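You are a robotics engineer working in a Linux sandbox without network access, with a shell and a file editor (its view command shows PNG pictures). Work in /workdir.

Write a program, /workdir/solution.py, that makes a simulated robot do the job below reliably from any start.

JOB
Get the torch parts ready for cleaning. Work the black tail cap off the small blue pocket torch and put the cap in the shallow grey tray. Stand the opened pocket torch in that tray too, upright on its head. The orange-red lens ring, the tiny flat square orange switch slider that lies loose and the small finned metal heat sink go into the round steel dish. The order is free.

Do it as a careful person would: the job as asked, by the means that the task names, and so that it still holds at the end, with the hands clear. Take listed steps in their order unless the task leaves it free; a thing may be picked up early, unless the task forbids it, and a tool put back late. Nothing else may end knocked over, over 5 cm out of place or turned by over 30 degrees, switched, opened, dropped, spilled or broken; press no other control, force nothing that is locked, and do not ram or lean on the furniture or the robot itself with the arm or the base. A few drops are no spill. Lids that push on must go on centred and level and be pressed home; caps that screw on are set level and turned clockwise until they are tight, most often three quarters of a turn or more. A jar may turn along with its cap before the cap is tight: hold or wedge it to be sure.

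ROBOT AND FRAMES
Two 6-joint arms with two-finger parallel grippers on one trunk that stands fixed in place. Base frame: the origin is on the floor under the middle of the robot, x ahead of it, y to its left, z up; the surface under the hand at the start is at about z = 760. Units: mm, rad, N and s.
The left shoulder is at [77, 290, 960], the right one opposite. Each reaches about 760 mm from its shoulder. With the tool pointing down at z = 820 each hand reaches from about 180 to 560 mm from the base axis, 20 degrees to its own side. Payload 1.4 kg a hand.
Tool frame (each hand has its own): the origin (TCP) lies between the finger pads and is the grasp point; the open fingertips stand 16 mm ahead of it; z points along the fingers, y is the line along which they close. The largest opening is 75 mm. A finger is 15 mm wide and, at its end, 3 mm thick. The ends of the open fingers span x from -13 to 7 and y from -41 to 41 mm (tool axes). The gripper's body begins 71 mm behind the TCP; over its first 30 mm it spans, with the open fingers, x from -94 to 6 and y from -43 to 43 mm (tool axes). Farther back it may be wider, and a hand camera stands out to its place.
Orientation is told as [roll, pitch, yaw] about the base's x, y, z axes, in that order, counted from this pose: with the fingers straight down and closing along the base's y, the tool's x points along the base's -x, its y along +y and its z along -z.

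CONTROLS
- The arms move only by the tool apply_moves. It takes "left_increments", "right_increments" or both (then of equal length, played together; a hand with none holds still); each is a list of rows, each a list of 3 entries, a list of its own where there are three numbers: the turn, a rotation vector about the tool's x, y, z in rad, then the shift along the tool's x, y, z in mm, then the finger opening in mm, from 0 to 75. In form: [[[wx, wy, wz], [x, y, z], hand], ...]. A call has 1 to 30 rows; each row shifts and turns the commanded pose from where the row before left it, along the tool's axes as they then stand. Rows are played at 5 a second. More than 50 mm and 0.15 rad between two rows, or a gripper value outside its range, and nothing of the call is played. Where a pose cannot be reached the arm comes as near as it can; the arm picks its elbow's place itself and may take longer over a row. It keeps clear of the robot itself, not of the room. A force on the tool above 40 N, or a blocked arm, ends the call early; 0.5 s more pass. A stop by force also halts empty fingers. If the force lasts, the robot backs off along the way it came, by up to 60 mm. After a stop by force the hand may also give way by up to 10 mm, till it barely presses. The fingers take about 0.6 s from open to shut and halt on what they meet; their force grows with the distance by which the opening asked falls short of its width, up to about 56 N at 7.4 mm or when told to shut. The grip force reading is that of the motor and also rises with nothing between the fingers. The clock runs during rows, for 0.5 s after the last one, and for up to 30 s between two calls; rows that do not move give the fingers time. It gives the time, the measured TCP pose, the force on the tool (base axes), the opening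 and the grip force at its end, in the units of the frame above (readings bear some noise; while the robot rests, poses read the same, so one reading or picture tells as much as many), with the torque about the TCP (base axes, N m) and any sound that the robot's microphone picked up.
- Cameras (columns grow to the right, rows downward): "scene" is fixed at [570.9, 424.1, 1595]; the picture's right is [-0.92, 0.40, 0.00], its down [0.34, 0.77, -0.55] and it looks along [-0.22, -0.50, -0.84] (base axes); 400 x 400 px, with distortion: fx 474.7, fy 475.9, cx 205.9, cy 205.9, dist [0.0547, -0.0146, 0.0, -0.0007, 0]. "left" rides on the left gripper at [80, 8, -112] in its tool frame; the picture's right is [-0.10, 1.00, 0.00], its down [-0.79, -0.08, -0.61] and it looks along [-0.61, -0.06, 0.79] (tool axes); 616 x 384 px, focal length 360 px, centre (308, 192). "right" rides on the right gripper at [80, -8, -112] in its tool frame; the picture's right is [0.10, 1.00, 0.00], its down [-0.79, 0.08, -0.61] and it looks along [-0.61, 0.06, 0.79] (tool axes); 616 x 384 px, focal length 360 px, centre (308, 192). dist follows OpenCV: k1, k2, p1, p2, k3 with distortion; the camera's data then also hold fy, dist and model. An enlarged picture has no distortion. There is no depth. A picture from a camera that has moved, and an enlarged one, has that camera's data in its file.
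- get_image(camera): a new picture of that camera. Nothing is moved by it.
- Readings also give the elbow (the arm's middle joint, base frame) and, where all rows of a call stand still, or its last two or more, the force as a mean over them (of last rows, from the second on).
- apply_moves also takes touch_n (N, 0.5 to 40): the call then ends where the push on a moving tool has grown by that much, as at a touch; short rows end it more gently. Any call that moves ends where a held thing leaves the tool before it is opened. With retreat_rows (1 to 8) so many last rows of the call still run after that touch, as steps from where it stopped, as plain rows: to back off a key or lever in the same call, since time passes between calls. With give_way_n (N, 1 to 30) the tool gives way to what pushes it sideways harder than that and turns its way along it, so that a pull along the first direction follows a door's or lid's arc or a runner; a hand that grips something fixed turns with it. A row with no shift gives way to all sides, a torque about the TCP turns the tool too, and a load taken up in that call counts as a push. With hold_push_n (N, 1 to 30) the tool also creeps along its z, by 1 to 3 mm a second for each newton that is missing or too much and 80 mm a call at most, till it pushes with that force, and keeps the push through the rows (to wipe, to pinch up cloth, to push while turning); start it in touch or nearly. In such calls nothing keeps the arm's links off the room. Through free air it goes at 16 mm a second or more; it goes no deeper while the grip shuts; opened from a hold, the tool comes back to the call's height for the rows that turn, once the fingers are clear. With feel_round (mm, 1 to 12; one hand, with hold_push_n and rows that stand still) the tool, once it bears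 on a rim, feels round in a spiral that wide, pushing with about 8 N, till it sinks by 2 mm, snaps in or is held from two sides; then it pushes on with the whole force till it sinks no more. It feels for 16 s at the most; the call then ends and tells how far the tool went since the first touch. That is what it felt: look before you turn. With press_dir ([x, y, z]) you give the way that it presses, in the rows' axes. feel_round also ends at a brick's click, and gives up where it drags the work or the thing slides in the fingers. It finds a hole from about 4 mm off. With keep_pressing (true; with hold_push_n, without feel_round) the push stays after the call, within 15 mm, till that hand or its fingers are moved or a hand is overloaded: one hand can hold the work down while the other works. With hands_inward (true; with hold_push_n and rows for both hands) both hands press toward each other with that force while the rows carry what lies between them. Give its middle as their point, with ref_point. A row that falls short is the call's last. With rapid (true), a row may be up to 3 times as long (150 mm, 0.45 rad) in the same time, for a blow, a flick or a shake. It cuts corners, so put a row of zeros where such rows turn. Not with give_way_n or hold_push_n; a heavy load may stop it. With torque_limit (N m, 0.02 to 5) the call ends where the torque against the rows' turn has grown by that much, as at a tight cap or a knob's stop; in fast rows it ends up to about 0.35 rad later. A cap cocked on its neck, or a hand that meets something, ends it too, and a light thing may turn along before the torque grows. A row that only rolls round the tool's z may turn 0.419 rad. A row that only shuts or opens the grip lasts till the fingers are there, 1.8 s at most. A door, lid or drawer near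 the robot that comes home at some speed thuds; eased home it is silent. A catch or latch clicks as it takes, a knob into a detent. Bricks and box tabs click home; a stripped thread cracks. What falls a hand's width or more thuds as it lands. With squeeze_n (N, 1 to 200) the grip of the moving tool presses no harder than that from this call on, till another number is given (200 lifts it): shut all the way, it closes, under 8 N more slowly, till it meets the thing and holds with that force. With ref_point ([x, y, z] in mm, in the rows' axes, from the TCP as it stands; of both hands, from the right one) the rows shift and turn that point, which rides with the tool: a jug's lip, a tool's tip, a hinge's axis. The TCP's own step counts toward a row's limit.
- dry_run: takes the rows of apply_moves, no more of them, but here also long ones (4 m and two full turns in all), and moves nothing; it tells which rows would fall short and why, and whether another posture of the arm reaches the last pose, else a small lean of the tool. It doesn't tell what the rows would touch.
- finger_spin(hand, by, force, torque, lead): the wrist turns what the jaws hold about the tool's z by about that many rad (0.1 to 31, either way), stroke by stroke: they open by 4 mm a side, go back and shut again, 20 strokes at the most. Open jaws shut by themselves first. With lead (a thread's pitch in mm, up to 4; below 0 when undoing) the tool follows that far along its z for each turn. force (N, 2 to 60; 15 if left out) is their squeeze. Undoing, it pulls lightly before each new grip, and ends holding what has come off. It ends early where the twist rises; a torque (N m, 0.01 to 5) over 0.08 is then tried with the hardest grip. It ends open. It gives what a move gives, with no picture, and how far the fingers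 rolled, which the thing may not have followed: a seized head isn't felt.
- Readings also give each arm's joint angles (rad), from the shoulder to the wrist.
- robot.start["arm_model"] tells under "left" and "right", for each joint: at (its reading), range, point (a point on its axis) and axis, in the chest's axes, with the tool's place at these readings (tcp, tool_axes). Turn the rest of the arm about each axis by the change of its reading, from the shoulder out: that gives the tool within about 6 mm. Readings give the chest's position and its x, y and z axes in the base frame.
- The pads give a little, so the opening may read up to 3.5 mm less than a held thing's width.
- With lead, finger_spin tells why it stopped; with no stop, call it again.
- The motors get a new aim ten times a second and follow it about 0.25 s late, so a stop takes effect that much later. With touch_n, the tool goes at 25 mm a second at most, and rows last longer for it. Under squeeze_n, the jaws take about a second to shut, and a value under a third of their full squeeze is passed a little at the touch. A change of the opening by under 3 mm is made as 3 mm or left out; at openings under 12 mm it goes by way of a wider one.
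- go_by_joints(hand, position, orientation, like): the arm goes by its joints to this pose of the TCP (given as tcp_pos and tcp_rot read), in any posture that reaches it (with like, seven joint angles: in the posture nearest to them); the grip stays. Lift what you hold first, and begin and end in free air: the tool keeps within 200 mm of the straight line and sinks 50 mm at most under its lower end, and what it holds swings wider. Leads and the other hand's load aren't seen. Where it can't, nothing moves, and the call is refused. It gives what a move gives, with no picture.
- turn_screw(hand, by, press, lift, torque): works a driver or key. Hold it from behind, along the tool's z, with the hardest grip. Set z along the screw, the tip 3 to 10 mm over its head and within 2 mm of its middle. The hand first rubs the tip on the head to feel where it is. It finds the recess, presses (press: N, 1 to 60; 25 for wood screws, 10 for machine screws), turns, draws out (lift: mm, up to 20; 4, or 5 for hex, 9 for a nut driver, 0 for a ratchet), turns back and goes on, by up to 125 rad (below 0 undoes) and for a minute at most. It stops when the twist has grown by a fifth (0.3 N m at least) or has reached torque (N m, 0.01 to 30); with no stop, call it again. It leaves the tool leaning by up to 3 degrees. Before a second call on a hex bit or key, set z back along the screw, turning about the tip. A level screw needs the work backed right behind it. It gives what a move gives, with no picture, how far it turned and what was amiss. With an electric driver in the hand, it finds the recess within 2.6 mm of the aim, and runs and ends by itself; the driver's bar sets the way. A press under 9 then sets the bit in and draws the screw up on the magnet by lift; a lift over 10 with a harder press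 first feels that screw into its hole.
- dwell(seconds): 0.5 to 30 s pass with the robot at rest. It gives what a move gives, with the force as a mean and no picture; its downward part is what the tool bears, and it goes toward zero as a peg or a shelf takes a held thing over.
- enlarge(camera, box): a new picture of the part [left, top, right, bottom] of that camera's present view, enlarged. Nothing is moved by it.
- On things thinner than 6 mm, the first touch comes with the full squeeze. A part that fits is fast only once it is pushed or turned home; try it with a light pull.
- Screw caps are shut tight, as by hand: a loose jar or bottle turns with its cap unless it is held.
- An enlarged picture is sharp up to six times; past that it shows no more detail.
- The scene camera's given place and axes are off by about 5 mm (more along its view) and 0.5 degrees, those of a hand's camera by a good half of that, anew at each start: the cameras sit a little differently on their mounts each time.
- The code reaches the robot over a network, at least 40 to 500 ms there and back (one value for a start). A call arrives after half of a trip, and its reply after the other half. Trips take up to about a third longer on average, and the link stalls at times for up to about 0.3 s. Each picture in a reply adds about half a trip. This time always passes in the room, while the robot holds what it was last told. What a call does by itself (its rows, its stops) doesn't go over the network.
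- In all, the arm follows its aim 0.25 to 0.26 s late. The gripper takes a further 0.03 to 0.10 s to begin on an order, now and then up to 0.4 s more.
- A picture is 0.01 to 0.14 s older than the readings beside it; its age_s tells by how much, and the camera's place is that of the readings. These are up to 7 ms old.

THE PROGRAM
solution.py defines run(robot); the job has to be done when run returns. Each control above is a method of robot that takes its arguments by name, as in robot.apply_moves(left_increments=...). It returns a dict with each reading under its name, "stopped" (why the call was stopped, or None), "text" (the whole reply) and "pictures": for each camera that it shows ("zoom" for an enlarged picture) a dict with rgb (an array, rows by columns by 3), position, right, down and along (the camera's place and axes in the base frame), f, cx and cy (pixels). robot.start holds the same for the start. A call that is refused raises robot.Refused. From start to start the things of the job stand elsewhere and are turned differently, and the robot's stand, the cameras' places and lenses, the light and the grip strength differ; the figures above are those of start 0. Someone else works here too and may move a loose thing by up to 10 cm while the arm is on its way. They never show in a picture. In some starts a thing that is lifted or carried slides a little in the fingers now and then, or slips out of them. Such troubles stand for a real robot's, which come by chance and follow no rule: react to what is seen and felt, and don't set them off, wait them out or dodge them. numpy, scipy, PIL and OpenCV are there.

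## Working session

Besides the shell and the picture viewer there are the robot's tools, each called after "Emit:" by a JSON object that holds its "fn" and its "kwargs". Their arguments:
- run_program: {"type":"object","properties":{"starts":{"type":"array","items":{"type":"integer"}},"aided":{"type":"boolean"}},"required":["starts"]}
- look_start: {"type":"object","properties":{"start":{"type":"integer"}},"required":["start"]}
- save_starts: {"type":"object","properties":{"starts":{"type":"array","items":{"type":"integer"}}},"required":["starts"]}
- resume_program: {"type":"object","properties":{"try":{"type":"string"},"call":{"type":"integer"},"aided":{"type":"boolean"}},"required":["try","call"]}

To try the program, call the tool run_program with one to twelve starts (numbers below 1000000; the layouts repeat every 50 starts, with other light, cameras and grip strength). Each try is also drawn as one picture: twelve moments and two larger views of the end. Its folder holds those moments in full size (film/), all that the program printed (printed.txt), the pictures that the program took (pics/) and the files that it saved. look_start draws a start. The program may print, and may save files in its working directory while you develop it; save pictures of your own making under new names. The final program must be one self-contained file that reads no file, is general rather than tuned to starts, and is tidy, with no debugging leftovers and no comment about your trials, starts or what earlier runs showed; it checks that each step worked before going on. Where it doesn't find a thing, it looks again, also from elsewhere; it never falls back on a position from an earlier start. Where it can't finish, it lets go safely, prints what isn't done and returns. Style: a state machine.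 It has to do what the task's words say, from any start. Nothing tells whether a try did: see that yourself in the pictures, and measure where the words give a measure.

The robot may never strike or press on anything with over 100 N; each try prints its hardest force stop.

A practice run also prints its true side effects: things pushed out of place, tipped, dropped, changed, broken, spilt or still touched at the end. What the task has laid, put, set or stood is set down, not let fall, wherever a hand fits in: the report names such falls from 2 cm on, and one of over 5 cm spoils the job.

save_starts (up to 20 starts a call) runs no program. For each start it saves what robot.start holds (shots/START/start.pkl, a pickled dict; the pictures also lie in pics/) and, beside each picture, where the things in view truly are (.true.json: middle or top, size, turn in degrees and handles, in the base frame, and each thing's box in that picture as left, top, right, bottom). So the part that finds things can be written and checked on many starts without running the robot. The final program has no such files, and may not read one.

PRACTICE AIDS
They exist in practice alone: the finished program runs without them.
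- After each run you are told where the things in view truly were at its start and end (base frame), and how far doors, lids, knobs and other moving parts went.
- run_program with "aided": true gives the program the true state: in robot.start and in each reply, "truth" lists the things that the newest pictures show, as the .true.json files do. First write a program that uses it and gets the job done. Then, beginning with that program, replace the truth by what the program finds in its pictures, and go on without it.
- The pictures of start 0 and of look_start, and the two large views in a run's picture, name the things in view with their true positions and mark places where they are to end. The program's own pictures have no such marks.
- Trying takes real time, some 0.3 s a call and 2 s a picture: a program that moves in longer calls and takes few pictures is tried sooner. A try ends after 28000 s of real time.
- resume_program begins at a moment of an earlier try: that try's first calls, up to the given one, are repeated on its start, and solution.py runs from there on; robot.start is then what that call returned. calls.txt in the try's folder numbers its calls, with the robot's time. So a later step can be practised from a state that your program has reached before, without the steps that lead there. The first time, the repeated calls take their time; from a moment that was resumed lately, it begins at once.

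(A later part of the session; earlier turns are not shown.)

View /workdir/runs/013_start0/film.png

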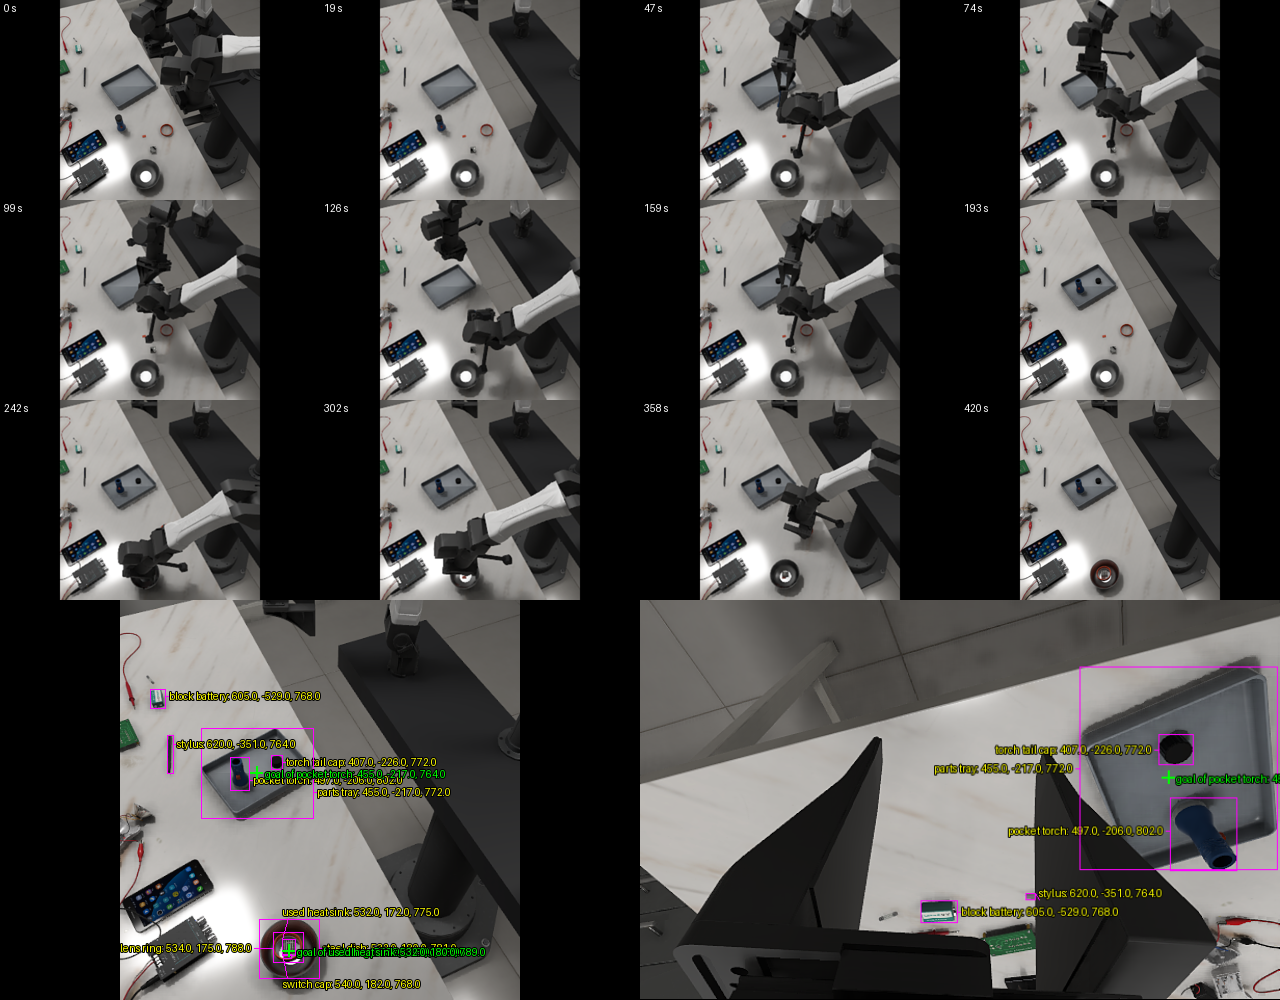

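```bash
cd /workdir/dev; wc -l p*.py dbg.py; cat p0_head.py p1_view.py
```

```text
   74 p0_head.py
  518 p1_view.py
  255 p2_hand.py
   90 p3_scene.py
   64 p4_plan.py
  384 p5_job.py
   56 dbg.py
 1441 total
"""Get the torch parts ready for cleaning.

Poses are (position, rotation matrix) in the base frame, in mm and rad.
"""
from collections import Counter

import cv2
import numpy as np
from scipy import ndimage
from scipy.spatial.transform import Rotation

TABLE = 760.0
CRUISE = TABLE + 135.0
UP = np.array([0.0, 0.0, 1.0])
DOWNWARD = np.diag([-1.0, 1.0, -1.0])
deg = np.radians


class Trouble(Exception):
    """A step did not work out."""


# ---------------------------------------------------------------- geometry

def unit(v):
    v = np.asarray(v, float)
    return v / (np.linalg.norm(v, axis=-1, keepdims=True) + 1e-12)


def turn(vector):
    """Rotation matrix of a rotation vector."""
    return cv2.Rodrigues(np.asarray(vector, float))[0]


def turn_vector(matrix):
    return Rotation.from_matrix(matrix).as_rotvec()


def swing(a, b):
    """The smallest rotation that takes direction a to direction b."""
    a, b = unit(a), unit(b)
    return turn(unit(np.cross(a, b)) * angle_between(a, b))


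def angle_between(a, b):
    return float(np.arccos(np.clip(unit(a) @ unit(b), -1, 1)))


def heading(v):
    return float(np.arctan2(v[1], v[0]))


def level(azimuth):
    return np.array([np.cos(azimuth), np.sin(azimuth), 0.0])


def wrapped(angle, period=2 * np.pi):
    return (angle + period / 2) % period - period / 2


def circle(radius, z, count=48):
    a = np.linspace(0, 2 * np.pi, count, endpoint=False)
    return np.c_[radius * np.cos(a), radius * np.sin(a), np.full(count, float(z))]


def rounded_rectangle(length, width, radius, z):
    rim = circle(radius, z, 16) @ turn(UP * np.pi / 16).T
    return rim + np.sign(rim) * [length / 2 - radius, width / 2 - radius, 0]


def flat_distance(a, b):
    return float(np.hypot(a[0] - b[0], a[1] - b[1]))


# ---------------------------------------------------------------- pictures

class View:
    """A colour-balanced picture with its pinhole camera and the pixels that may be used."""

    def __init__(self, rgb, eye, axes, f, centre, usable=None):
        self.eye, self.axes, self.f, self.centre = np.asarray(eye, float), axes, f, np.asarray(centre, float)
        self.usable = np.ones(rgb.shape[:2], bool) if usable is None else usable
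        self.rgb = self.balanced(rgb.astype(np.float32))
        r, g, b = cv2.split(cv2.GaussianBlur(self.rgb, (0, 0), 0.8))
        grey = (r + g + b) / 3
        self.channels = {"orange": r - g, "blue": b - r, "dark": -25 * np.log(grey + 15),
                         "any": 50 * np.log(grey + 15)}
        self.grey = grey
        redness, blueness = (r - g) / (r + g + 30), (b - r) / (b + r + 15)
        self.colours = {"orange": (redness > 0.11) & (r - g > 1.2 * (g - b)) & self.usable,
                        "blue": (blueness > 0.2) & (blueness < 0.62) & (b > 1.2 * g) & (g > r) & self.usable,
                        "dark": (grey < 52) & (blueness < 0.25) & self.usable}

    def balanced(self, rgb):
        """Scales the colours so that the light table top is a neutral grey of fixed brightness."""
        pixels = rgb[::3, ::3][self.usable[::3, ::3]]
        if len(pixels) < 20:
            return rgb
        light = pixels.min(axis=1)
        low, high = np.percentile(light, [60, 90])
        white = np.median(pixels[(light >= low) & (light <= high)], axis=0) + 1
        return rgb * np.float32(160 / white)

    def project(self, points):
        seen = (np.asarray(points, float) - self.eye) @ self.axes
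        return self.f * seen[..., :2] / np.maximum(seen[..., 2:], 1.0) + self.centre - 0.5

    def ray(self, pixel):
        xy = (np.asarray(pixel, float) + 0.5 - self.centre) / self.f
        return np.concatenate([xy, np.ones_like(xy[..., :1])], axis=-1) @ self.axes.T

    def at_height(self, pixel, z):
        ray = self.ray(pixel)
        return self.eye + ray * ((z - self.eye[2]) / np.minimum(ray[..., 2:], -1e-3))

    def pixels_per_mm(self, point):
        return self.f / max((np.asarray(point) - self.eye) @ self.axes[:, 2], 1.0)

    @staticmethod
    def sample(image, pixels):
        return ndimage.map_coordinates(image, [pixels[..., 1], pixels[..., 0]], order=1, cval=0.0)

    def shows(self, pixels):
        return ndimage.map_coordinates(self.usable, [pixels[..., 1], pixels[..., 0]], order=0, cval=False)

    def hide(self, shape, fit):
        """Takes a known thing out of all further searches."""
        hull = np.vstack([circle(shape.radius + 4, z, 16) for z in (0, shape.top + 2)])
        mask = cv2.fillConvexPoly(np.uint8(self.usable), cv2.convexHull(np.int32(self.project(fit.place(hull)))), 0)
        self.usable = mask > 0
        self.colours = {name: pixels & self.usable for name, pixels in self.colours.items()}

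    def find_edges(self, pixels, outward, channel, reach):
        """Offset and strength of the best edge within reach of each pixel, along its outward normal."""
        steps = np.arange(-int(reach) - 2, int(reach) + 3)
        line = pixels[:, None] + steps[None, :, None] * outward[:, None]
        sideways = (outward[:, ::-1] * [1, -1])[:, None]
        profile = sum(self.sample(self.channels[channel], line + k * sideways) for k in (-1.5, 0, 1.5)) / 3
        drop = profile[:, :-2] - profile[:, 2:]
        if channel == "any":
            drop = np.abs(drop)
        shown = self.shows(line)
        drop = drop * (shown[:, :-2] & shown[:, 2:])
        left, middle, right = drop[:, :-2], drop[:, 1:-1], drop[:, 2:]
        peaks = np.where((middle >= left) & (middle >= right), middle, 0)
        best = np.argmax(np.sqrt(np.maximum(peaks, 0)) * np.exp(-0.5 * (steps[2:-2] / reach) ** 2), axis=1)
        a, b, c = (m[np.arange(len(best)), best] for m in (left, middle, right))
        offset = steps[2:-2][best] + np.clip(0.5 * (c - a) / np.maximum(2 * b - a - c, 1e-6), -0.5, 0.5)
        strength = np.clip((peaks[np.arange(len(best)), best] - 3) / 7, 0, 1)
        return offset, strength, shown[:, len(steps) // 2]


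def camera_axes(picture):
    return Rotation.from_matrix(np.array([picture["right"], picture["down"], picture["along"]]).T).as_matrix()


# ---------------------------------------------------------------- shapes

def along_polygon(corners, spacing):
    """Evenly spread points on a closed polygon, with their tangents."""
    sides = np.roll(corners, -1, axis=0) - corners
    ends = np.r_[0, np.cumsum(np.linalg.norm(sides, axis=1))]
    places = np.arange(spacing / 2, ends[-1], spacing)
    side = np.searchsorted(ends, places) - 1
    tangents = unit(sides[side])
    return corners[side] + tangents * (places - ends[side])[:, None], tangents


class Shape:
    """A thing's form over its foot. It has a radius, a top, the channel that shows it and an outline."""

    yaws = (0.0,)

    @property
    def middle(self):
        return UP * self.top / 2

    def gaps(self, points):
        """How far the points stay clear of the thing."""
        return np.maximum(np.hypot(points[:, 0], points[:, 1]) - self.radius, points[:, 2] - self.top)


class Solid(Shape):
    """A convex thing, given by its corner points over its foot; seen by its silhouette."""

    def __init__(self, corners, channel, spacing, yaws=(0.0,)):
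        self.corners, self.channel, self.spacing, self.yaws = np.vstack(corners), channel, spacing, yaws
        self.top = self.corners[:, 2].max()
        self.radius = float(np.linalg.norm(self.corners[:, :2], axis=1).max())

    def silhouette(self, eye):
        seen = (self.corners - eye) @ swing(UP, self.middle - eye)
        order = cv2.convexHull(np.float32(1000 * seen[:, :2] / np.maximum(seen[:, 2:], 1.0)), returnPoints=False)
        return self.corners[order[:, 0]]

    def outline(self, eye):
        """Stretches of visible edge: (channel, points, tangents, directions to the outer side)."""
        points, tangents = along_polygon(self.silhouette(eye), self.spacing)
        return [(self.channel, points, tangents, unit(points - self.middle))]

    def patches(self, eye):
        """Convex point sets to paint in this order, each with whether it has the thing's colour."""
        return [(self.corners, True)]


class Ring(Solid):
    """An open ring: the silhouette, and the rim of the hole."""

    def __init__(self, outer, inner, height):
        super().__init__([circle(outer - 0.6, 0), circle(outer, 0.55 * height), circle(outer - 0.4, height)],
                         "orange", 2.0)
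        self.hole = circle(inner, height)

    def outline(self, eye):
        near = self.hole[unit(self.hole[:, :2]) @ unit(eye[:2]) > 0.3]
        return super().outline(eye) + [("orange", near, unit(np.cross(UP, near)), -unit(near * [1, 1, 0]))]

    def patches(self, eye):
        fall = (self.hole - eye) * self.hole[0, 2] / max(eye[2] - self.hole[0, 2], 1.0) * [0.7, 0.7, 0]
        lens = np.vstack([self.hole, self.hole - fall])
        inside = np.hypot(*lens[:, :2].T) < np.hypot(*self.hole[0, :2]) + 0.01
        inside &= np.hypot(*(lens + fall.mean(axis=0))[:, :2].T) < np.hypot(*self.hole[0, :2]) + 0.5
        return [(self.corners, True)] + ([(lens[inside], False)] if inside.sum() > 2 else [])


class Torch(Shape):
    """The pocket torch, as a profile turned about its axis: z runs from its head to its tail."""

    HEIGHTS = np.array([0.0, 12.0, 18.5, 32.0, 75.9, 76.0, 92.0])
    RADII = np.array([17.5, 17.2, 17.2, 11.8, 12.0, 12.35, 12.35])
    BLUE_FROM, BARREL_END, CAP_END, BORE = 12.0, 76.0, 92.0, 8.25
    channel, radius = "blue", 17.5

    def __init__(self, capped):
        self.capped = capped
        self.top = self.CAP_END if capped else self.BARREL_END

    def width(self, z):
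        return np.interp(z, self.HEIGHTS, self.RADII)

    def crosses(self, points, directions, low, high):
        """Whether rays from these points pass through the torch between two heights."""
        path = points[:, None] + directions[:, None] * np.arange(1.5, 110, 1.5)[None, :, None]
        z = path[..., 2]
        return ((z > low) & (z < high) & (np.hypot(path[..., 0], path[..., 1]) < self.width(z) - 0.25)).any(axis=1)

    def flanks(self, eye, low, high):
        z = np.arange(low, high, 1.5)
        r, slope = self.width(z), self.width(z + 0.05) * 10 - self.width(z - 0.05) * 10
        cosine = (r - slope * (z - eye[2])) / max(np.hypot(*eye[:2]), 1e-6)
        z, r, slope, cosine = (np.tile(v[np.abs(cosine) < 1], 2) for v in (z, r, slope, cosine))
        azimuth = heading(eye) + np.arccos(cosine) * np.repeat([1, -1], len(z) // 2)
        outward = np.c_[np.cos(azimuth), np.sin(azimuth), np.zeros(len(z))]
        return outward * r[:, None] + UP * z[:, None], unit(outward * slope[:, None] + UP), outward

    def hoop(self, z, radius, outer_side):
        points = circle(radius, z, 60)
        outward = unit(points * [1, 1, 0])
        return points, np.cross(UP, outward), outward * outer_side[0] + UP * outer_side[1]

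    def outline(self, eye):
        low, high = self.BLUE_FROM, self.BARREL_END
        parts = [("blue", self.flanks(eye, low + 1, high - 1), (low, high)),
                 ("blue", self.hoop(low, self.width(low), (0, -1)), None),
                 ("blue", self.hoop(self.HEIGHTS[2], self.RADII[2], (1, 0)), (0, self.top))]
        if self.capped:
            parts += [("blue", self.hoop(high, self.RADII[-1], (0, 1)), None),
                      ("dark", self.flanks(eye, high + 1.5, self.top - 1), (0, self.top)),
                      ("dark", self.hoop(self.top - 0.3, self.RADII[-1] - 0.3, (0, 1)), (0, self.top))]
        else:
            parts += [("blue", self.hoop(high, self.width(high - 1), (0, 1)), (0, self.top))]
        stretches = []
        for channel, (points, tangents, outward), backdrop in parts:
            sight = unit(points - eye)
            keep = ~self.crosses(points, -sight, 0, self.top)
            if backdrop:
                keep &= ~self.crosses(points, sight, *backdrop)
            else:
                keep &= np.sum(unit(points * [1, 1, 0]) * sight, axis=1) < -0.15
            stretches.append((channel, points[keep], tangents[keep], outward[keep]))
        if not self.capped and eye[2] > high + 0.3 * np.hypot(*eye[:2]):
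            stretches.append(("dark", *self.hoop(high, self.BORE, (1, 0))))
        return stretches

    def patches(self, eye):
        rings = [circle(r, z, 24) for z, r in zip(self.HEIGHTS, self.RADII)]
        bands = [(np.vstack(rings[i:i + 2]), 0 < i < 4) for i in (0, 1, 2, 3) + ((5,) if self.capped else ())]
        if not self.capped:
            bands.append((circle(self.BORE, self.top, 24), False))
        return bands if eye[2] > self.middle[2] else bands[::-1]


class Vessel(Solid):
    """A dish or tray, seen by the two edges of its rim, the edge of its floor and its silhouette."""

    grain = 1.2

    def __init__(self, outer, inner, floor, wall, yaws):
        super().__init__([outer] + wall, "any", 3.0, yaws)
        self.floor, self.mouth = floor[0, 2], inner
        self.rims = [along_polygon(rim, self.spacing) for rim in (outer, inner)]
        self.floor_edge = along_polygon(floor, self.spacing)

    def holds(self, points):
        """How far inside the mouth these points lie, seen from above."""
        inward = np.cross(UP, unit(np.roll(self.mouth, -1, axis=0) - self.mouth))
        return (points @ inward.T - np.sum(self.mouth * inward, axis=1)).min(axis=-1)

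    def gaps(self, points):
        return np.maximum(np.abs(self.holds(points) + 1.5) - 1.5, points[:, 2] - self.top)

    def outline(self, eye):
        points, tangents = self.floor_edge
        open_to_view = self.holds(points + (eye - points) * (self.top - self.floor) / (eye[2] - self.floor)) > 0
        wall, along = along_polygon(self.silhouette(eye), self.spacing)
        low = wall[:, 2] < self.top - 3
        edges = self.rims + [(points[open_to_view], tangents[open_to_view]), (wall[low], along[low])]
        return [("any", points, tangents, unit(points - self.middle)) for points, tangents in edges]


class HeatSink(Shape):
    """A block of upright fins that run along its y."""

    SIZE, FINS, FIN, PLATE = np.array([22.0, 20.0, 13.0]), 7, 1.0, 2.5
    channel, top, radius, grain, yaws = "any", 13.0, 15.0, 0.3, deg(np.arange(0, 180, 4))

    def outline(self, eye):
        width, length, height = self.SIZE
        faces = np.add.outer(np.linspace(-0.5, 0.5, self.FINS) * (width - self.FIN), [-self.FIN / 2, self.FIN / 2])
        side, end = np.sign(eye[0]) * width / 2, np.sign(eye[1]) * length / 2
        lines = [([x, -end, height], [x, end, height]) for x in faces.ravel()]
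        lines += [([x, end, self.PLATE], [x, end, height]) for x in faces.ravel()]
        lines += [([side, -end, 0], [side, end, 0]), ([side, -end, 0], [side, -end, height]),
                  ([-side, end, 0], [side, end, 0])]
        stretches = []
        for a, b in np.array(lines):
            points = np.linspace(a, b, int(np.linalg.norm(b - a)) + 1)
            tangents = np.tile(unit(b - a), (len(points), 1))
            stretches.append((points, tangents, np.cross(tangents, eye - points)))
        return [("any", *map(np.vstack, zip(*stretches)))]


class Fingertips:
    """The ends of both fingers, in the tool frame, at a given opening."""

    END, CORNER = 16.0, 5.0
    EDGE = np.array([[CORNER, 5.0, 4.0], [CORNER, 2.9, END - 0.8], [CORNER, 1.8, END], [CORNER, 0, END - 0.8],
                     [CORNER - 11, 0, END - 0.8]])

    def __init__(self, opening):
        self.opening = opening

    def outline(self, eye):
        points, tangents = along_polygon(self.EDGE, 0.4)
        keep = np.abs(tangents @ unit(self.EDGE[0] - self.EDGE[-1])) < 0.999
        points, tangents = points[keep], tangents[keep]
        outward = points - self.EDGE.mean(axis=0)
        return [("dark", (points + [0, self.opening / 2, 0]) * side, tangents * side, outward * side)
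                for side in ([1, 1, 1], [1, -1, 1])]


SLIDER = Solid([rounded_rectangle(14, 9, 0.8, 0.3), rounded_rectangle(14, 9, 0.8, 2.7)], "orange", 0.7,
               deg([0, 45, 90, 135]))
CAP = Solid([circle(12.35, 0.3), circle(12.35, 15.7)], "dark", 1.0)
RING = Ring(25.0, 22.0, 11.0)
CAPPED_TORCH, OPEN_TORCH = Torch(True), Torch(False)
HEAT_SINK = HeatSink()
DISH = Vessel(circle(49.3, 40.5), circle(47.3, 40.5), circle(20, 5.5),
              [circle(47.3, 28), circle(43.7, 16), circle(32.3, 6), circle(20, 0)], [0.0])
TRAY = Vessel(rounded_rectangle(200, 150, 11, 24.5), rounded_rectangle(194, 144, 8, 24.5),
              rounded_rectangle(188, 138, 8, 4), [rounded_rectangle(196, 146, 11, 0.5)], deg(np.arange(0, 180, 2)))


# ---------------------------------------------------------------- fitting shapes to pictures

class Fit:
    """Where a thing's foot is, how it is turned, and the share of its outline that the picture confirms."""

    def __init__(self, p, R, support=0.0, shown=0.0):
        self.p, self.R, self.support, self.shown = np.asarray(p, float), R, support, shown

    def place(self, points):
        return np.asarray(points, float) @ self.R.T + self.p

    def local(self, point):
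        return (point - self.p) @ self.R

    @property
    def axis(self):
        return self.R[:, 2]

    @property
    def yaw(self):
        return heading(self.R[:, 0])


def edge_residuals(view, shape, fit, reach):
    """For the shape's outline: how far the picture's edges lie off, how clear they are, and the Jacobian."""
    found = []
    for channel, points, tangents, outward in shape.outline(fit.local(view.eye)):
        if len(points) == 0:
            continue
        places = fit.place(points)
        pixels = view.project(places)
        normal = unit(view.project(fit.place(points + 0.1 * tangents)) - pixels)[:, ::-1] * [1, -1]
        side = np.sum(normal * (view.project(fit.place(points + 0.1 * outward)) - pixels), axis=1)
        normal *= np.where(side < 0, -1, 1)[:, None]
        offset, strength, shown = view.find_edges(pixels, normal, channel, reach)
        seen = (places - view.eye) @ view.axes
        depth = np.maximum(seen[:, 2:], 1.0)
        slope = np.c_[normal, -np.sum(normal * seen[:, :2], axis=1, keepdims=True) / depth] @ view.axes.T
        slope *= view.f / depth
        found.append((offset, strength, shown, np.c_[slope, np.cross(places - fit.p, slope)]))
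    return [np.concatenate(column) for column in zip(*found)]


def refine(view, shape, guess, spread, reach_mm=4.0, prior=None):
    """Fits the shape's outline to the picture's edges.

    spread says how far the pose may lie from the prior: along x, y, z (mm), and about them (rad).
    """
    prior = prior or guess
    fit, stiffness = Fit(guess.p, guess.R), np.diag(1 / np.square(spread))
    scale = view.pixels_per_mm(guess.p)
    tolerance = max(1.0, 0.3 * scale)
    for reach in np.geomspace(max(reach_mm * scale, 3), 2 * tolerance + 1, 8):
        offset, strength, shown, jacobian = edge_residuals(view, shape, fit, reach)
        away = np.r_[fit.p - prior.p, turn_vector(fit.R @ prior.R.T)]
        step = np.zeros(6)
        for _ in range(4):
            weight = strength / (1 + ((offset - jacobian @ step) / (0.3 * reach)) ** 2)
            weight *= 30 / len(offset) / (0.12 * reach) ** 2
            step = np.linalg.solve(jacobian.T * weight @ jacobian + stiffness,
                                   jacobian.T * weight @ offset - stiffness @ away)
        fit = Fit(fit.p + step[:3], turn(step[3:]) @ fit.R)
    offset, strength, shown, _ = edge_residuals(view, shape, fit, 2 * tolerance + 1)
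    agreeing = (strength > 0.2) & (np.abs(offset) < 1.3 * tolerance)
    return Fit(fit.p, fit.R, agreeing[shown].sum() / max(shown.sum(), 1), shown.mean())


def painted(view, shape, fit):
    """The pixels where the shape's colour should show."""
    mask = np.zeros(view.usable.shape, np.uint8)
    for points, coloured in shape.patches(fit.local(view.eye)):
        hull = cv2.convexHull(np.int32(np.clip(view.project(fit.place(points)), -4000, 4000) * 8))
        cv2.fillConvexPoly(mask, hull, int(coloured), shift=3)
    return mask > 0


def colour_match(view, shape, fit):
    """Overlap, from 0 to 1, of the shape's colour as expected and as seen in and round it."""
    expected = painted(view, shape, fit) & view.usable
    margin = 2 * int(3 * min(view.pixels_per_mm(fit.p), 10)) + 3
    around = cv2.dilate(expected.astype(np.uint8), np.ones((margin, margin), np.uint8)) > 0
    seen = view.colours[shape.channel] & around
    return (seen & expected).sum() / max((seen | expected).sum(), 1)


def moved_to_pixel(view, shape, fit, pixel, on_table):
    """The fit shifted, over the table or across the view, so that its middle shows at the pixel."""
    middle = fit.place(shape.middle)
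    if on_table:
        place = view.at_height(pixel, middle[2])
    else:
        place = view.eye + unit(view.ray(pixel)) * np.linalg.norm(middle - view.eye)
    return Fit(fit.p + place - middle, fit.R)


def centred_on_colour(view, shape, fit, within_mm, on_table):
    """The fit shifted to where its painted shape covers most of its colour."""
    expected = painted(view, shape, fit)
    rows, columns = np.nonzero(expected)
    if len(rows) < 4:
        return fit
    reach = int(min(within_mm * view.pixels_per_mm(fit.p), 150)) + 1
    evidence = np.pad(np.float32(view.colours[shape.channel]) - np.float32(0.4) * view.usable, reach)
    top, bottom, left, right = rows.min(), rows.max() + 1, columns.min(), columns.max() + 1
    score = cv2.matchTemplate(evidence[top:bottom + 2 * reach, left:right + 2 * reach],
                              np.float32(expected[top:bottom, left:right]), cv2.TM_CCORR)
    shift = np.array(cv2.minMaxLoc(score)[3]) - reach
    return moved_to_pixel(view, shape, fit, view.project(fit.place(shape.middle)) + shift, on_table)


def find_coloured(view, shape, guess, spread, within_mm, on_table=True):
    """The best fit of a coloured thing near the guess, or None."""
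    count, _, stats, middles = cv2.connectedComponentsWithStats(np.uint8(view.colours[shape.channel]))
    seeds = [guess]
    for i in 1 + np.argsort(-stats[1:count, cv2.CC_STAT_AREA])[:40]:
        seed = moved_to_pixel(view, shape, guess, middles[i], on_table)
        if np.linalg.norm(seed.p - guess.p) < within_mm and min(np.linalg.norm(seed.p - s.p) for s in seeds) > 6:
            if 0.15 < stats[i, cv2.CC_STAT_AREA] / max(painted(view, shape, seed).sum(), 1) < 4:
                seeds.append(seed)
    best, best_score = None, 0.0
    for seed in seeds:
        for yaw in shape.yaws:
            start = Fit(seed.p, seed.R @ turn(UP * yaw))
            start = centred_on_colour(view, shape, start, 20, on_table)
            if colour_match(view, shape, start) < 0.2:
                continue
            fit = refine(view, shape, start, spread, min(5.0, shape.radius / 3))
            fit = refine(view, shape, fit, spread, min(2.0, shape.radius / 6), start)
            match = colour_match(view, shape, fit)
            score = (match + fit.support) * min(fit.shown + 0.4, 1)
            if match > 0.45 and fit.support > 0.4 and fit.shown > 0.35 and score > best_score:
                best, best_score = fit, score
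    return best




class Plan:
    """A picture laid out on a level plane, with the direction of its edges (as a doubled angle)."""

    def __init__(self, view, low, high, z, grain):
        self.low, self.z, self.grain, self.eye = np.asarray(low, float), z, grain, view.eye
        x, y = np.meshgrid(*(np.arange(a, b, grain) for a, b in zip(low, high)))
        places = np.dstack([x, y, np.full_like(x, z)])
        self.pixels = pixels = view.project(places)
        scale = view.pixels_per_mm(places[len(x) // 2, x.shape[1] // 2]) * grain
        image = view.sample(cv2.GaussianBlur(view.channels["any"], (0, 0), max(0.4 * scale - 0.4, 0.1)), pixels)
        shown = view.shows(pixels) & ((places - view.eye) @ view.axes[:, 2] > 1)
        self.shown = np.float32(cv2.erode(np.uint8(shown), np.ones((5, 5), np.uint8)))
        gx, gy = (cv2.Sobel(image, cv2.CV_32F, *order) / 8 for order in ((1, 0), (0, 1)))
        faint = float(1.6 * np.clip(scale, 0.33, 1.0)) ** 2
        self.steepness = np.hypot(gx, gy) * self.shown
        self.field = np.dstack([gx * gx - gy * gy, 2 * gx * gy]) * (self.shown / (gx * gx + gy * gy + faint))[..., None]

    def place(self, cell):
        return np.r_[self.low + np.asarray(cell, float) * self.grain, self.z]

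    def cast(self, points):
        """Where points in space show in the plan, in cells."""
        sight = points - self.eye
        return ((self.eye + sight * ((self.z - self.eye[2]) / sight[:, 2:]))[:, :2] - self.low) / self.grain

    def match(self, shape, fit, unseen_cost):
        """For each shift of the fit: how well the edges agree with its outline. Also the cell of no shift."""
        points, tangents = (np.vstack([stretch[k] for stretch in shape.outline(fit.local(self.eye))]) for k in (1, 2))
        cells = self.cast(fit.place(points))
        across = unit(self.cast(fit.place(points + 0.1 * tangents)) - cells) @ [1j, -1]
        cells = np.round(cells).astype(int)
        corner = cells.min(axis=0)
        columns, rows = (cells - corner).T
        pattern = np.zeros((rows.max() + 1, columns.max() + 1, 3), np.float32)
        np.add.at(pattern, (rows, columns), np.c_[(across ** 2).real, (across ** 2).imag, np.ones(len(rows))])
        pattern /= np.maximum(pattern[..., 2:], 1)
        if any(np.greater(pattern.shape[:2], self.shown.shape)):
            return np.zeros((1, 1)), corner
        agreement = cv2.matchTemplate(self.field, pattern[..., :2].copy(), cv2.TM_CCORR)
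        shown = cv2.matchTemplate(self.shown, pattern[..., 2].copy(), cv2.TM_CCORR)
        return agreement / (shown + unseen_cost * (pattern[..., 2].sum() - shown)), corner


def find_outlined(view, shape, guess, within_mm, yaws, unseen_cost):
    """The best match of a thing's edges on the table near the guess; its support tells how good that is."""
    half = within_mm + shape.radius + 25
    plan = Plan(view, guess.p[:2] - half, guess.p[:2] + half, guess.p[2] + shape.top, shape.grain)
    best = Fit(guess.p, guess.R)
    for yaw in yaws:
        score, corner = plan.match(shape, Fit(guess.p, turn(UP * yaw)), unseen_cost)
        near = np.ix_(*(np.abs(np.arange(count) - zero) * plan.grain <= reach
                        for count, zero, reach in zip(score.shape, corner[::-1], np.broadcast_to(within_mm, 2)[::-1])))
        allowed = np.zeros(score.shape, np.uint8)
        allowed[near] = 1
        _, top, _, cell = cv2.minMaxLoc(score, allowed)
        if top > best.support:
            best = Fit(guess.p + np.r_[(cell - corner) * plan.grain, 0], turn(UP * yaw), top)
    return best


def locate(view, shape, guess, within_mm, height_doubt, known=False):
    """A thing that stands on a level surface near the guess, or None.

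    Of a known thing the yaw is about right already, and a small part in view is enough.
    """
    guess = Fit(guess.p, turn(UP * guess.yaw))
    spread = [30, 30, height_doubt, 0.008 * height_doubt, 0.008 * height_doubt, 0.5]
    if shape.channel != "any":
        return find_coloured(view, shape, guess, spread, np.linalg.norm(within_mm))
    if known:
        yaws = [guess.yaw] if len(shape.yaws) == 1 else guess.yaw + np.arange(-5, 6) * shape.yaws[1]
        fit = find_outlined(view, shape, guess, within_mm, yaws, 0.1)
    else:
        fit = find_outlined(view, shape, guess, within_mm, shape.yaws, 0.4)
        if flat_distance(fit.p, guess.p) > 30:
            fit = find_outlined(view, shape, fit, 45, shape.yaws, 0.4)
    if fit.support < 0.45:
        return None
    if known and shape is DISH:
        finer = refine(view, shape, refine(view, shape, fit, spread, 4.0), spread, 1.5, fit)
        return Fit(finer.p, fit.R, fit.support)
    return fit
```

```bash
cd /workdir/dev; cat p2_hand.py
```

```text
# ---------------------------------------------------------------- the arms

class Chain:
    """Kinematics of one arm, from the robot's own model."""

    JOINTS = [0, 1, 3, 4, 5, 6]

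    def __init__(self, model, chest):
        self.q0, self.limits, self.points, axes = (np.array(model[key], float)[self.JOINTS]
                                                   for key in ("at", "range", "point", "axis"))
        self.points, self.axes = self.points + chest, unit(axes)
        self.tcp = np.array(model["tcp"]) + chest
        self.tool = Rotation.from_matrix(np.array(model["tool_axes"]).T).as_matrix()
        self.base = self.points[0] * [1, 1, 0]

    def forward(self, q):
        R, t, axes, points = np.eye(3), np.zeros(3), [], []
        for axis, point, angle in zip(self.axes, self.points, q - self.q0):
            axes.append(R @ axis)
            points.append(R @ point + t)
            joint = turn(axis * angle)
            R, t = R @ joint, t + R @ (point - joint @ point)
        return R @ self.tcp + t, R @ self.tool, np.array(axes), np.array(points)

    def inverse(self, p, R):
        """Joint angles for a pose, and how far they stay from their limits (negative: out of reach)."""
        q = np.array([heading(p - self.base) * self.axes[0, 2], 0.7, 1.4, 0.6, np.pi / 2, 0.0])
        for _ in range(40):
            at, tool, axes, points = self.forward(q)
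            error = np.r_[p - at, 200 * turn_vector(R @ tool.T)]
            if np.linalg.norm(error) < 0.05:
                return q, float(np.minimum(q - self.limits[:, 0], self.limits[:, 1] - q).min())
            jacobian = np.vstack([np.cross(axes, at - points).T, 200 * axes.T])
            step = np.linalg.solve(jacobian.T @ jacobian + 25 * np.eye(6), jacobian.T @ error)
            q = q + step * min(1.0, 0.4 / np.abs(step).max())
        return q, -1.0


def tool_axes(azimuth, lean=0.0, roll=0.0):
    """Fingers down and leaning toward an azimuth, the camera behind them, then rolled about the fingers."""
    return turn(UP * azimuth) @ turn([0, -lean, 0]) @ DOWNWARD @ turn(UP * roll)


def interpolated(start, end, step_mm=30.0, step_rad=0.12):
    (p0, R0), (p1, R1) = start, end
    w = turn_vector(R0.T @ R1)
    count = int(max(1, np.ceil(np.linalg.norm(p1 - p0) / step_mm), np.ceil(np.linalg.norm(w) / step_rad)))
    return [(p0 + (p1 - p0) * k / count, R0 @ turn(w * k / count)) for k in range(1, count + 1)]


def drawn_back(p, R, height=CRUISE):
    """The position from which the tool comes to p along its fingers, starting at this height."""
    return p - R[:, 2] * max(height - p[2], 0.0) / max(-R[2, 2], 0.3)


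class Rig:
    """The robot, with its newest readings."""

    def __init__(self, robot):
        self.robot, self.start, self.readings = robot, robot.start, robot.start

    def call(self, control, **arguments):
        reply = getattr(self.robot, control)(**arguments)
        if "left_tcp_pos" in reply:
            self.readings = reply
        return reply

    def picture(self, camera, box=None):
        if box is None:
            return self.call("get_image", camera=camera)["pictures"][camera]
        return self.call("enlarge", camera=camera, box=[int(round(v)) for v in box])["pictures"]["zoom"]


def box_round(pixels, size, narrowest):
    """A box of the picture's own proportions that holds the pixels and lies inside the picture."""
    size = np.array(size, float)
    low, high = pixels.min(axis=0), pixels.max(axis=0)
    half = size / 2 * np.clip(((high - low) / size).max(), narrowest, 1.0)
    middle = np.clip((low + high) / 2, half, size - half)
    return np.r_[middle - half, middle + half]


class Hand:
    """One arm with its gripper and camera."""

    OPEN = 75.0
    FINGER = np.array([[5, 0, 16], [5, 3, 16], [-6, 0, 16], [-6, 3, 16], [6, 2, -56], [6, 24, -60],
                       [-30, 0, -8], [-94, 6, -62], [-94, 24, -62]], float)
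    BODY = np.array([[x, y, z] for x in (-94, 6) for y in (-90, 90) for z in (-63, -71)], float)

    def __init__(self, rig, side):
        self.rig, self.side = rig, side
        start = rig.start
        self.chain = Chain(start["arm_model"][side], np.array(start["chest position"], float))
        self.asked_opening = min(self.opening, self.OPEN)
        picture = start["pictures"][side]
        self.lens = picture["f"], np.array([picture["cx"], picture["cy"]]), picture["rgb"].shape[1::-1]
        self.camera_axes = self.R.T @ camera_axes(picture)
        self.camera_place = self.R.T @ (picture["position"] - self.p)
        self.camera_shift = np.zeros(3)
        self.load, self.held, self.load_width, self.load_lean = None, None, 0.0, 0.0

    def reading(self, name):
        return np.array(self.rig.readings[f"{self.side}_{name}"], float)

    @property
    def p(self):
        return self.reading("tcp_pos")

    @property
    def R(self):
        return Rotation.from_euler("xyz", self.reading("tcp_rot")).as_matrix() @ DOWNWARD

    @property
    def pose(self):
        return self.p, self.R

    @property
    def opening(self):
        return float(self.reading("opening"))

    @property
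    def eye(self):
        return self.p + self.R @ (self.camera_place + self.camera_shift)

    @property
    def carried(self):
        """Where the load is."""
        return Fit(self.p + self.R @ self.held.p, self.R @ self.held.R)

    def azimuth(self, point):
        return heading(point - self.chain.base)

    def reaches(self, p, R, margin=0.08):
        return self.chain.inverse(p, R)[1] > margin

    def run(self, poses, pause=0, **options):
        """Runs through the poses, counted from where the tool is read to be."""
        rows, (p0, R0) = [], self.pose
        for p, R in poses:
            rows.append([turn_vector(R0.T @ R).tolist(), (R0.T @ (p - p0)).tolist(), float(self.asked_opening)])
            p0, R0 = p, R
        rows += [[[0, 0, 0], [0, 0, 0], float(self.asked_opening)]] * pause
        for first in range(0, len(rows), 30):
            reply = self.rig.call("apply_moves", **{f"{self.side}_increments": rows[first:first + 30]}, **options)
            if reply["stopped"]:
                raise Trouble(f"the {self.side} arm was stopped: {reply['stopped']}")

    def move(self, p, R, within=np.inf, step=30.0):
        """Goes straight to a pose, and corrects until the reading is close enough to it."""
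        for _ in range(5):
            self.run(interpolated(self.pose, (p, R), step))
            if np.linalg.norm(self.p - p) < within:
                return

    def travel(self, p, R, within=np.inf, step=35.0):
        """Goes to a distant pose by an even turn of all joints."""
        end, margin = self.chain.inverse(p, R)
        if margin < 0:
            raise Trouble(f"out of the {self.side} arm's reach")
        start = self.reading("joint angles")[Chain.JOINTS]
        count = int(np.abs(end - start).max() / 0.1) + 1
        poses = [self.pose]
        for k in range(1, count + 1):
            at, tool = self.chain.forward(start + (end - start) * k / count)[:2]
            at[2] = max(at[2], min(self.p[2], p[2]))
            poses += interpolated(poses[-1], (at, tool), step, 0.14)
        self.run(poses[1:])
        if np.linalg.norm(self.p - p) > within:
            self.move(p, R, within)

    def rise(self):
        if self.p[2] < CRUISE - 10:
            self.move(drawn_back(self.p, self.R), self.R)

    def fly(self, p, R):
        """Goes to a distant pose above all that stands on the table."""
        self.rise()
        self.travel(p, R)

    def grip(self, opening, squeeze=200.0):
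        self.asked_opening = opening
        self.run([], pause=2, squeeze_n=squeeze)
        return self.opening

    def grasp(self, shape, fit, width, squeeze, lean):
        """Shuts the fingers on a thing of this width, which stands level when the tool has this lean."""
        self.note_load(fit)
        opening = self.grip(0.0, squeeze)
        if not -4.5 < opening - width < 2.0:
            raise Trouble(f"the {self.side} fingers shut to {opening:.1f} mm instead of {width:.0f}")
        self.load, self.load_width, self.load_lean = shape, opening, lean

    def note_load(self, fit):
        self.held = Fit(self.R.T @ (fit.p - self.p), self.R.T @ fit.R)

    def holds(self):
        return self.load is not None and self.opening > 0.5 * self.load_width

    def check_load(self):
        if not self.holds():
            raise Trouble(f"the {self.side} hand has lost its load")

    def release(self, opening):
        self.load = None
        self.grip(min(opening, self.OPEN))

    def touch_down(self, distance):
        """Sinks until the tool rests on something, which is expected that far below. Returns whether it does."""
        lowest, rows = self.p[2] - distance - 18, int(np.clip(distance / 3.5, 0, 20)) + 5
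        while self.p[2] > lowest:
            height = self.p[2]
            self.run([], pause=rows, hold_push_n=3, press_dir=(self.R.T @ -UP).tolist())
            if height - self.p[2] < 1.0 * rows:
                return True
            rows = 3
        return False

    def calibrate_camera(self):
        """Finds where the camera really sits from the fingertips in its picture. Returns whether that worked."""
        f, centre, size = self.lens
        tips = Fingertips(self.opening)
        points = np.vstack([stretch[1] for stretch in tips.outline(None)])
        seen = (np.vstack([points + 9, points - 9]) - self.camera_place) @ self.camera_axes
        picture = self.rig.picture(self.side, box_round(f * seen[:, :2] / seen[:, 2:] + centre, size, 0.2))
        view = View(picture["rgb"], self.camera_place, self.camera_axes, picture["f"], (picture["cx"], picture["cy"]))
        nominal, spread = Fit(np.zeros(3), np.eye(3)), [5, 5, 5, 0.005, 0.005, 0.005]
        fit = max((refine(view, tips, Fit([x, y, 0], np.eye(3)), spread, 4.0, nominal)
                   for x in (-5, 0, 5) for y in (-3, 0, 3)), key=lambda candidate: candidate.support)
        if fit.support < 0.6:
            return False
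        self.camera_shift = -fit.p
        return True

    def look(self, at=None, radius=0.0):
        """A view from the hand's camera, enlarged round a point if one is given, with the gripper masked out."""
        f, centre, size = self.lens
        box = None
        if at is not None:
            seen = (self.R.T @ (at - self.p) - self.camera_place - self.camera_shift) @ self.camera_axes
            box = box_round(f * (seen[:2] + [[-radius], [radius]]) / max(seen[2], 1.0) + centre, size, 0.25)
        picture = self.rig.picture(self.side, box)
        axes = camera_axes(picture)
        R = axes @ self.camera_axes.T
        centre = np.array([picture["cx"], picture["cy"]])
        hidden = np.zeros(picture["rgb"].shape[:2], np.uint8)
        finger = self.FINGER + [0, self.opening / 2, 0]
        for part in (finger, finger * [1, -1, 1], self.BODY):
            seen = (part - self.camera_place - self.camera_shift) @ self.camera_axes
            pixels = picture["f"] * seen[:, :2] / seen[:, 2:] + centre
            cv2.fillConvexPoly(hidden, cv2.convexHull(np.int32(pixels)), 1)
        usable = cv2.dilate(hidden, np.ones((5, 5), np.uint8)) == 0
        return View(picture["rgb"], picture["position"] + R @ self.camera_shift, axes, picture["f"], centre, usable)
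```

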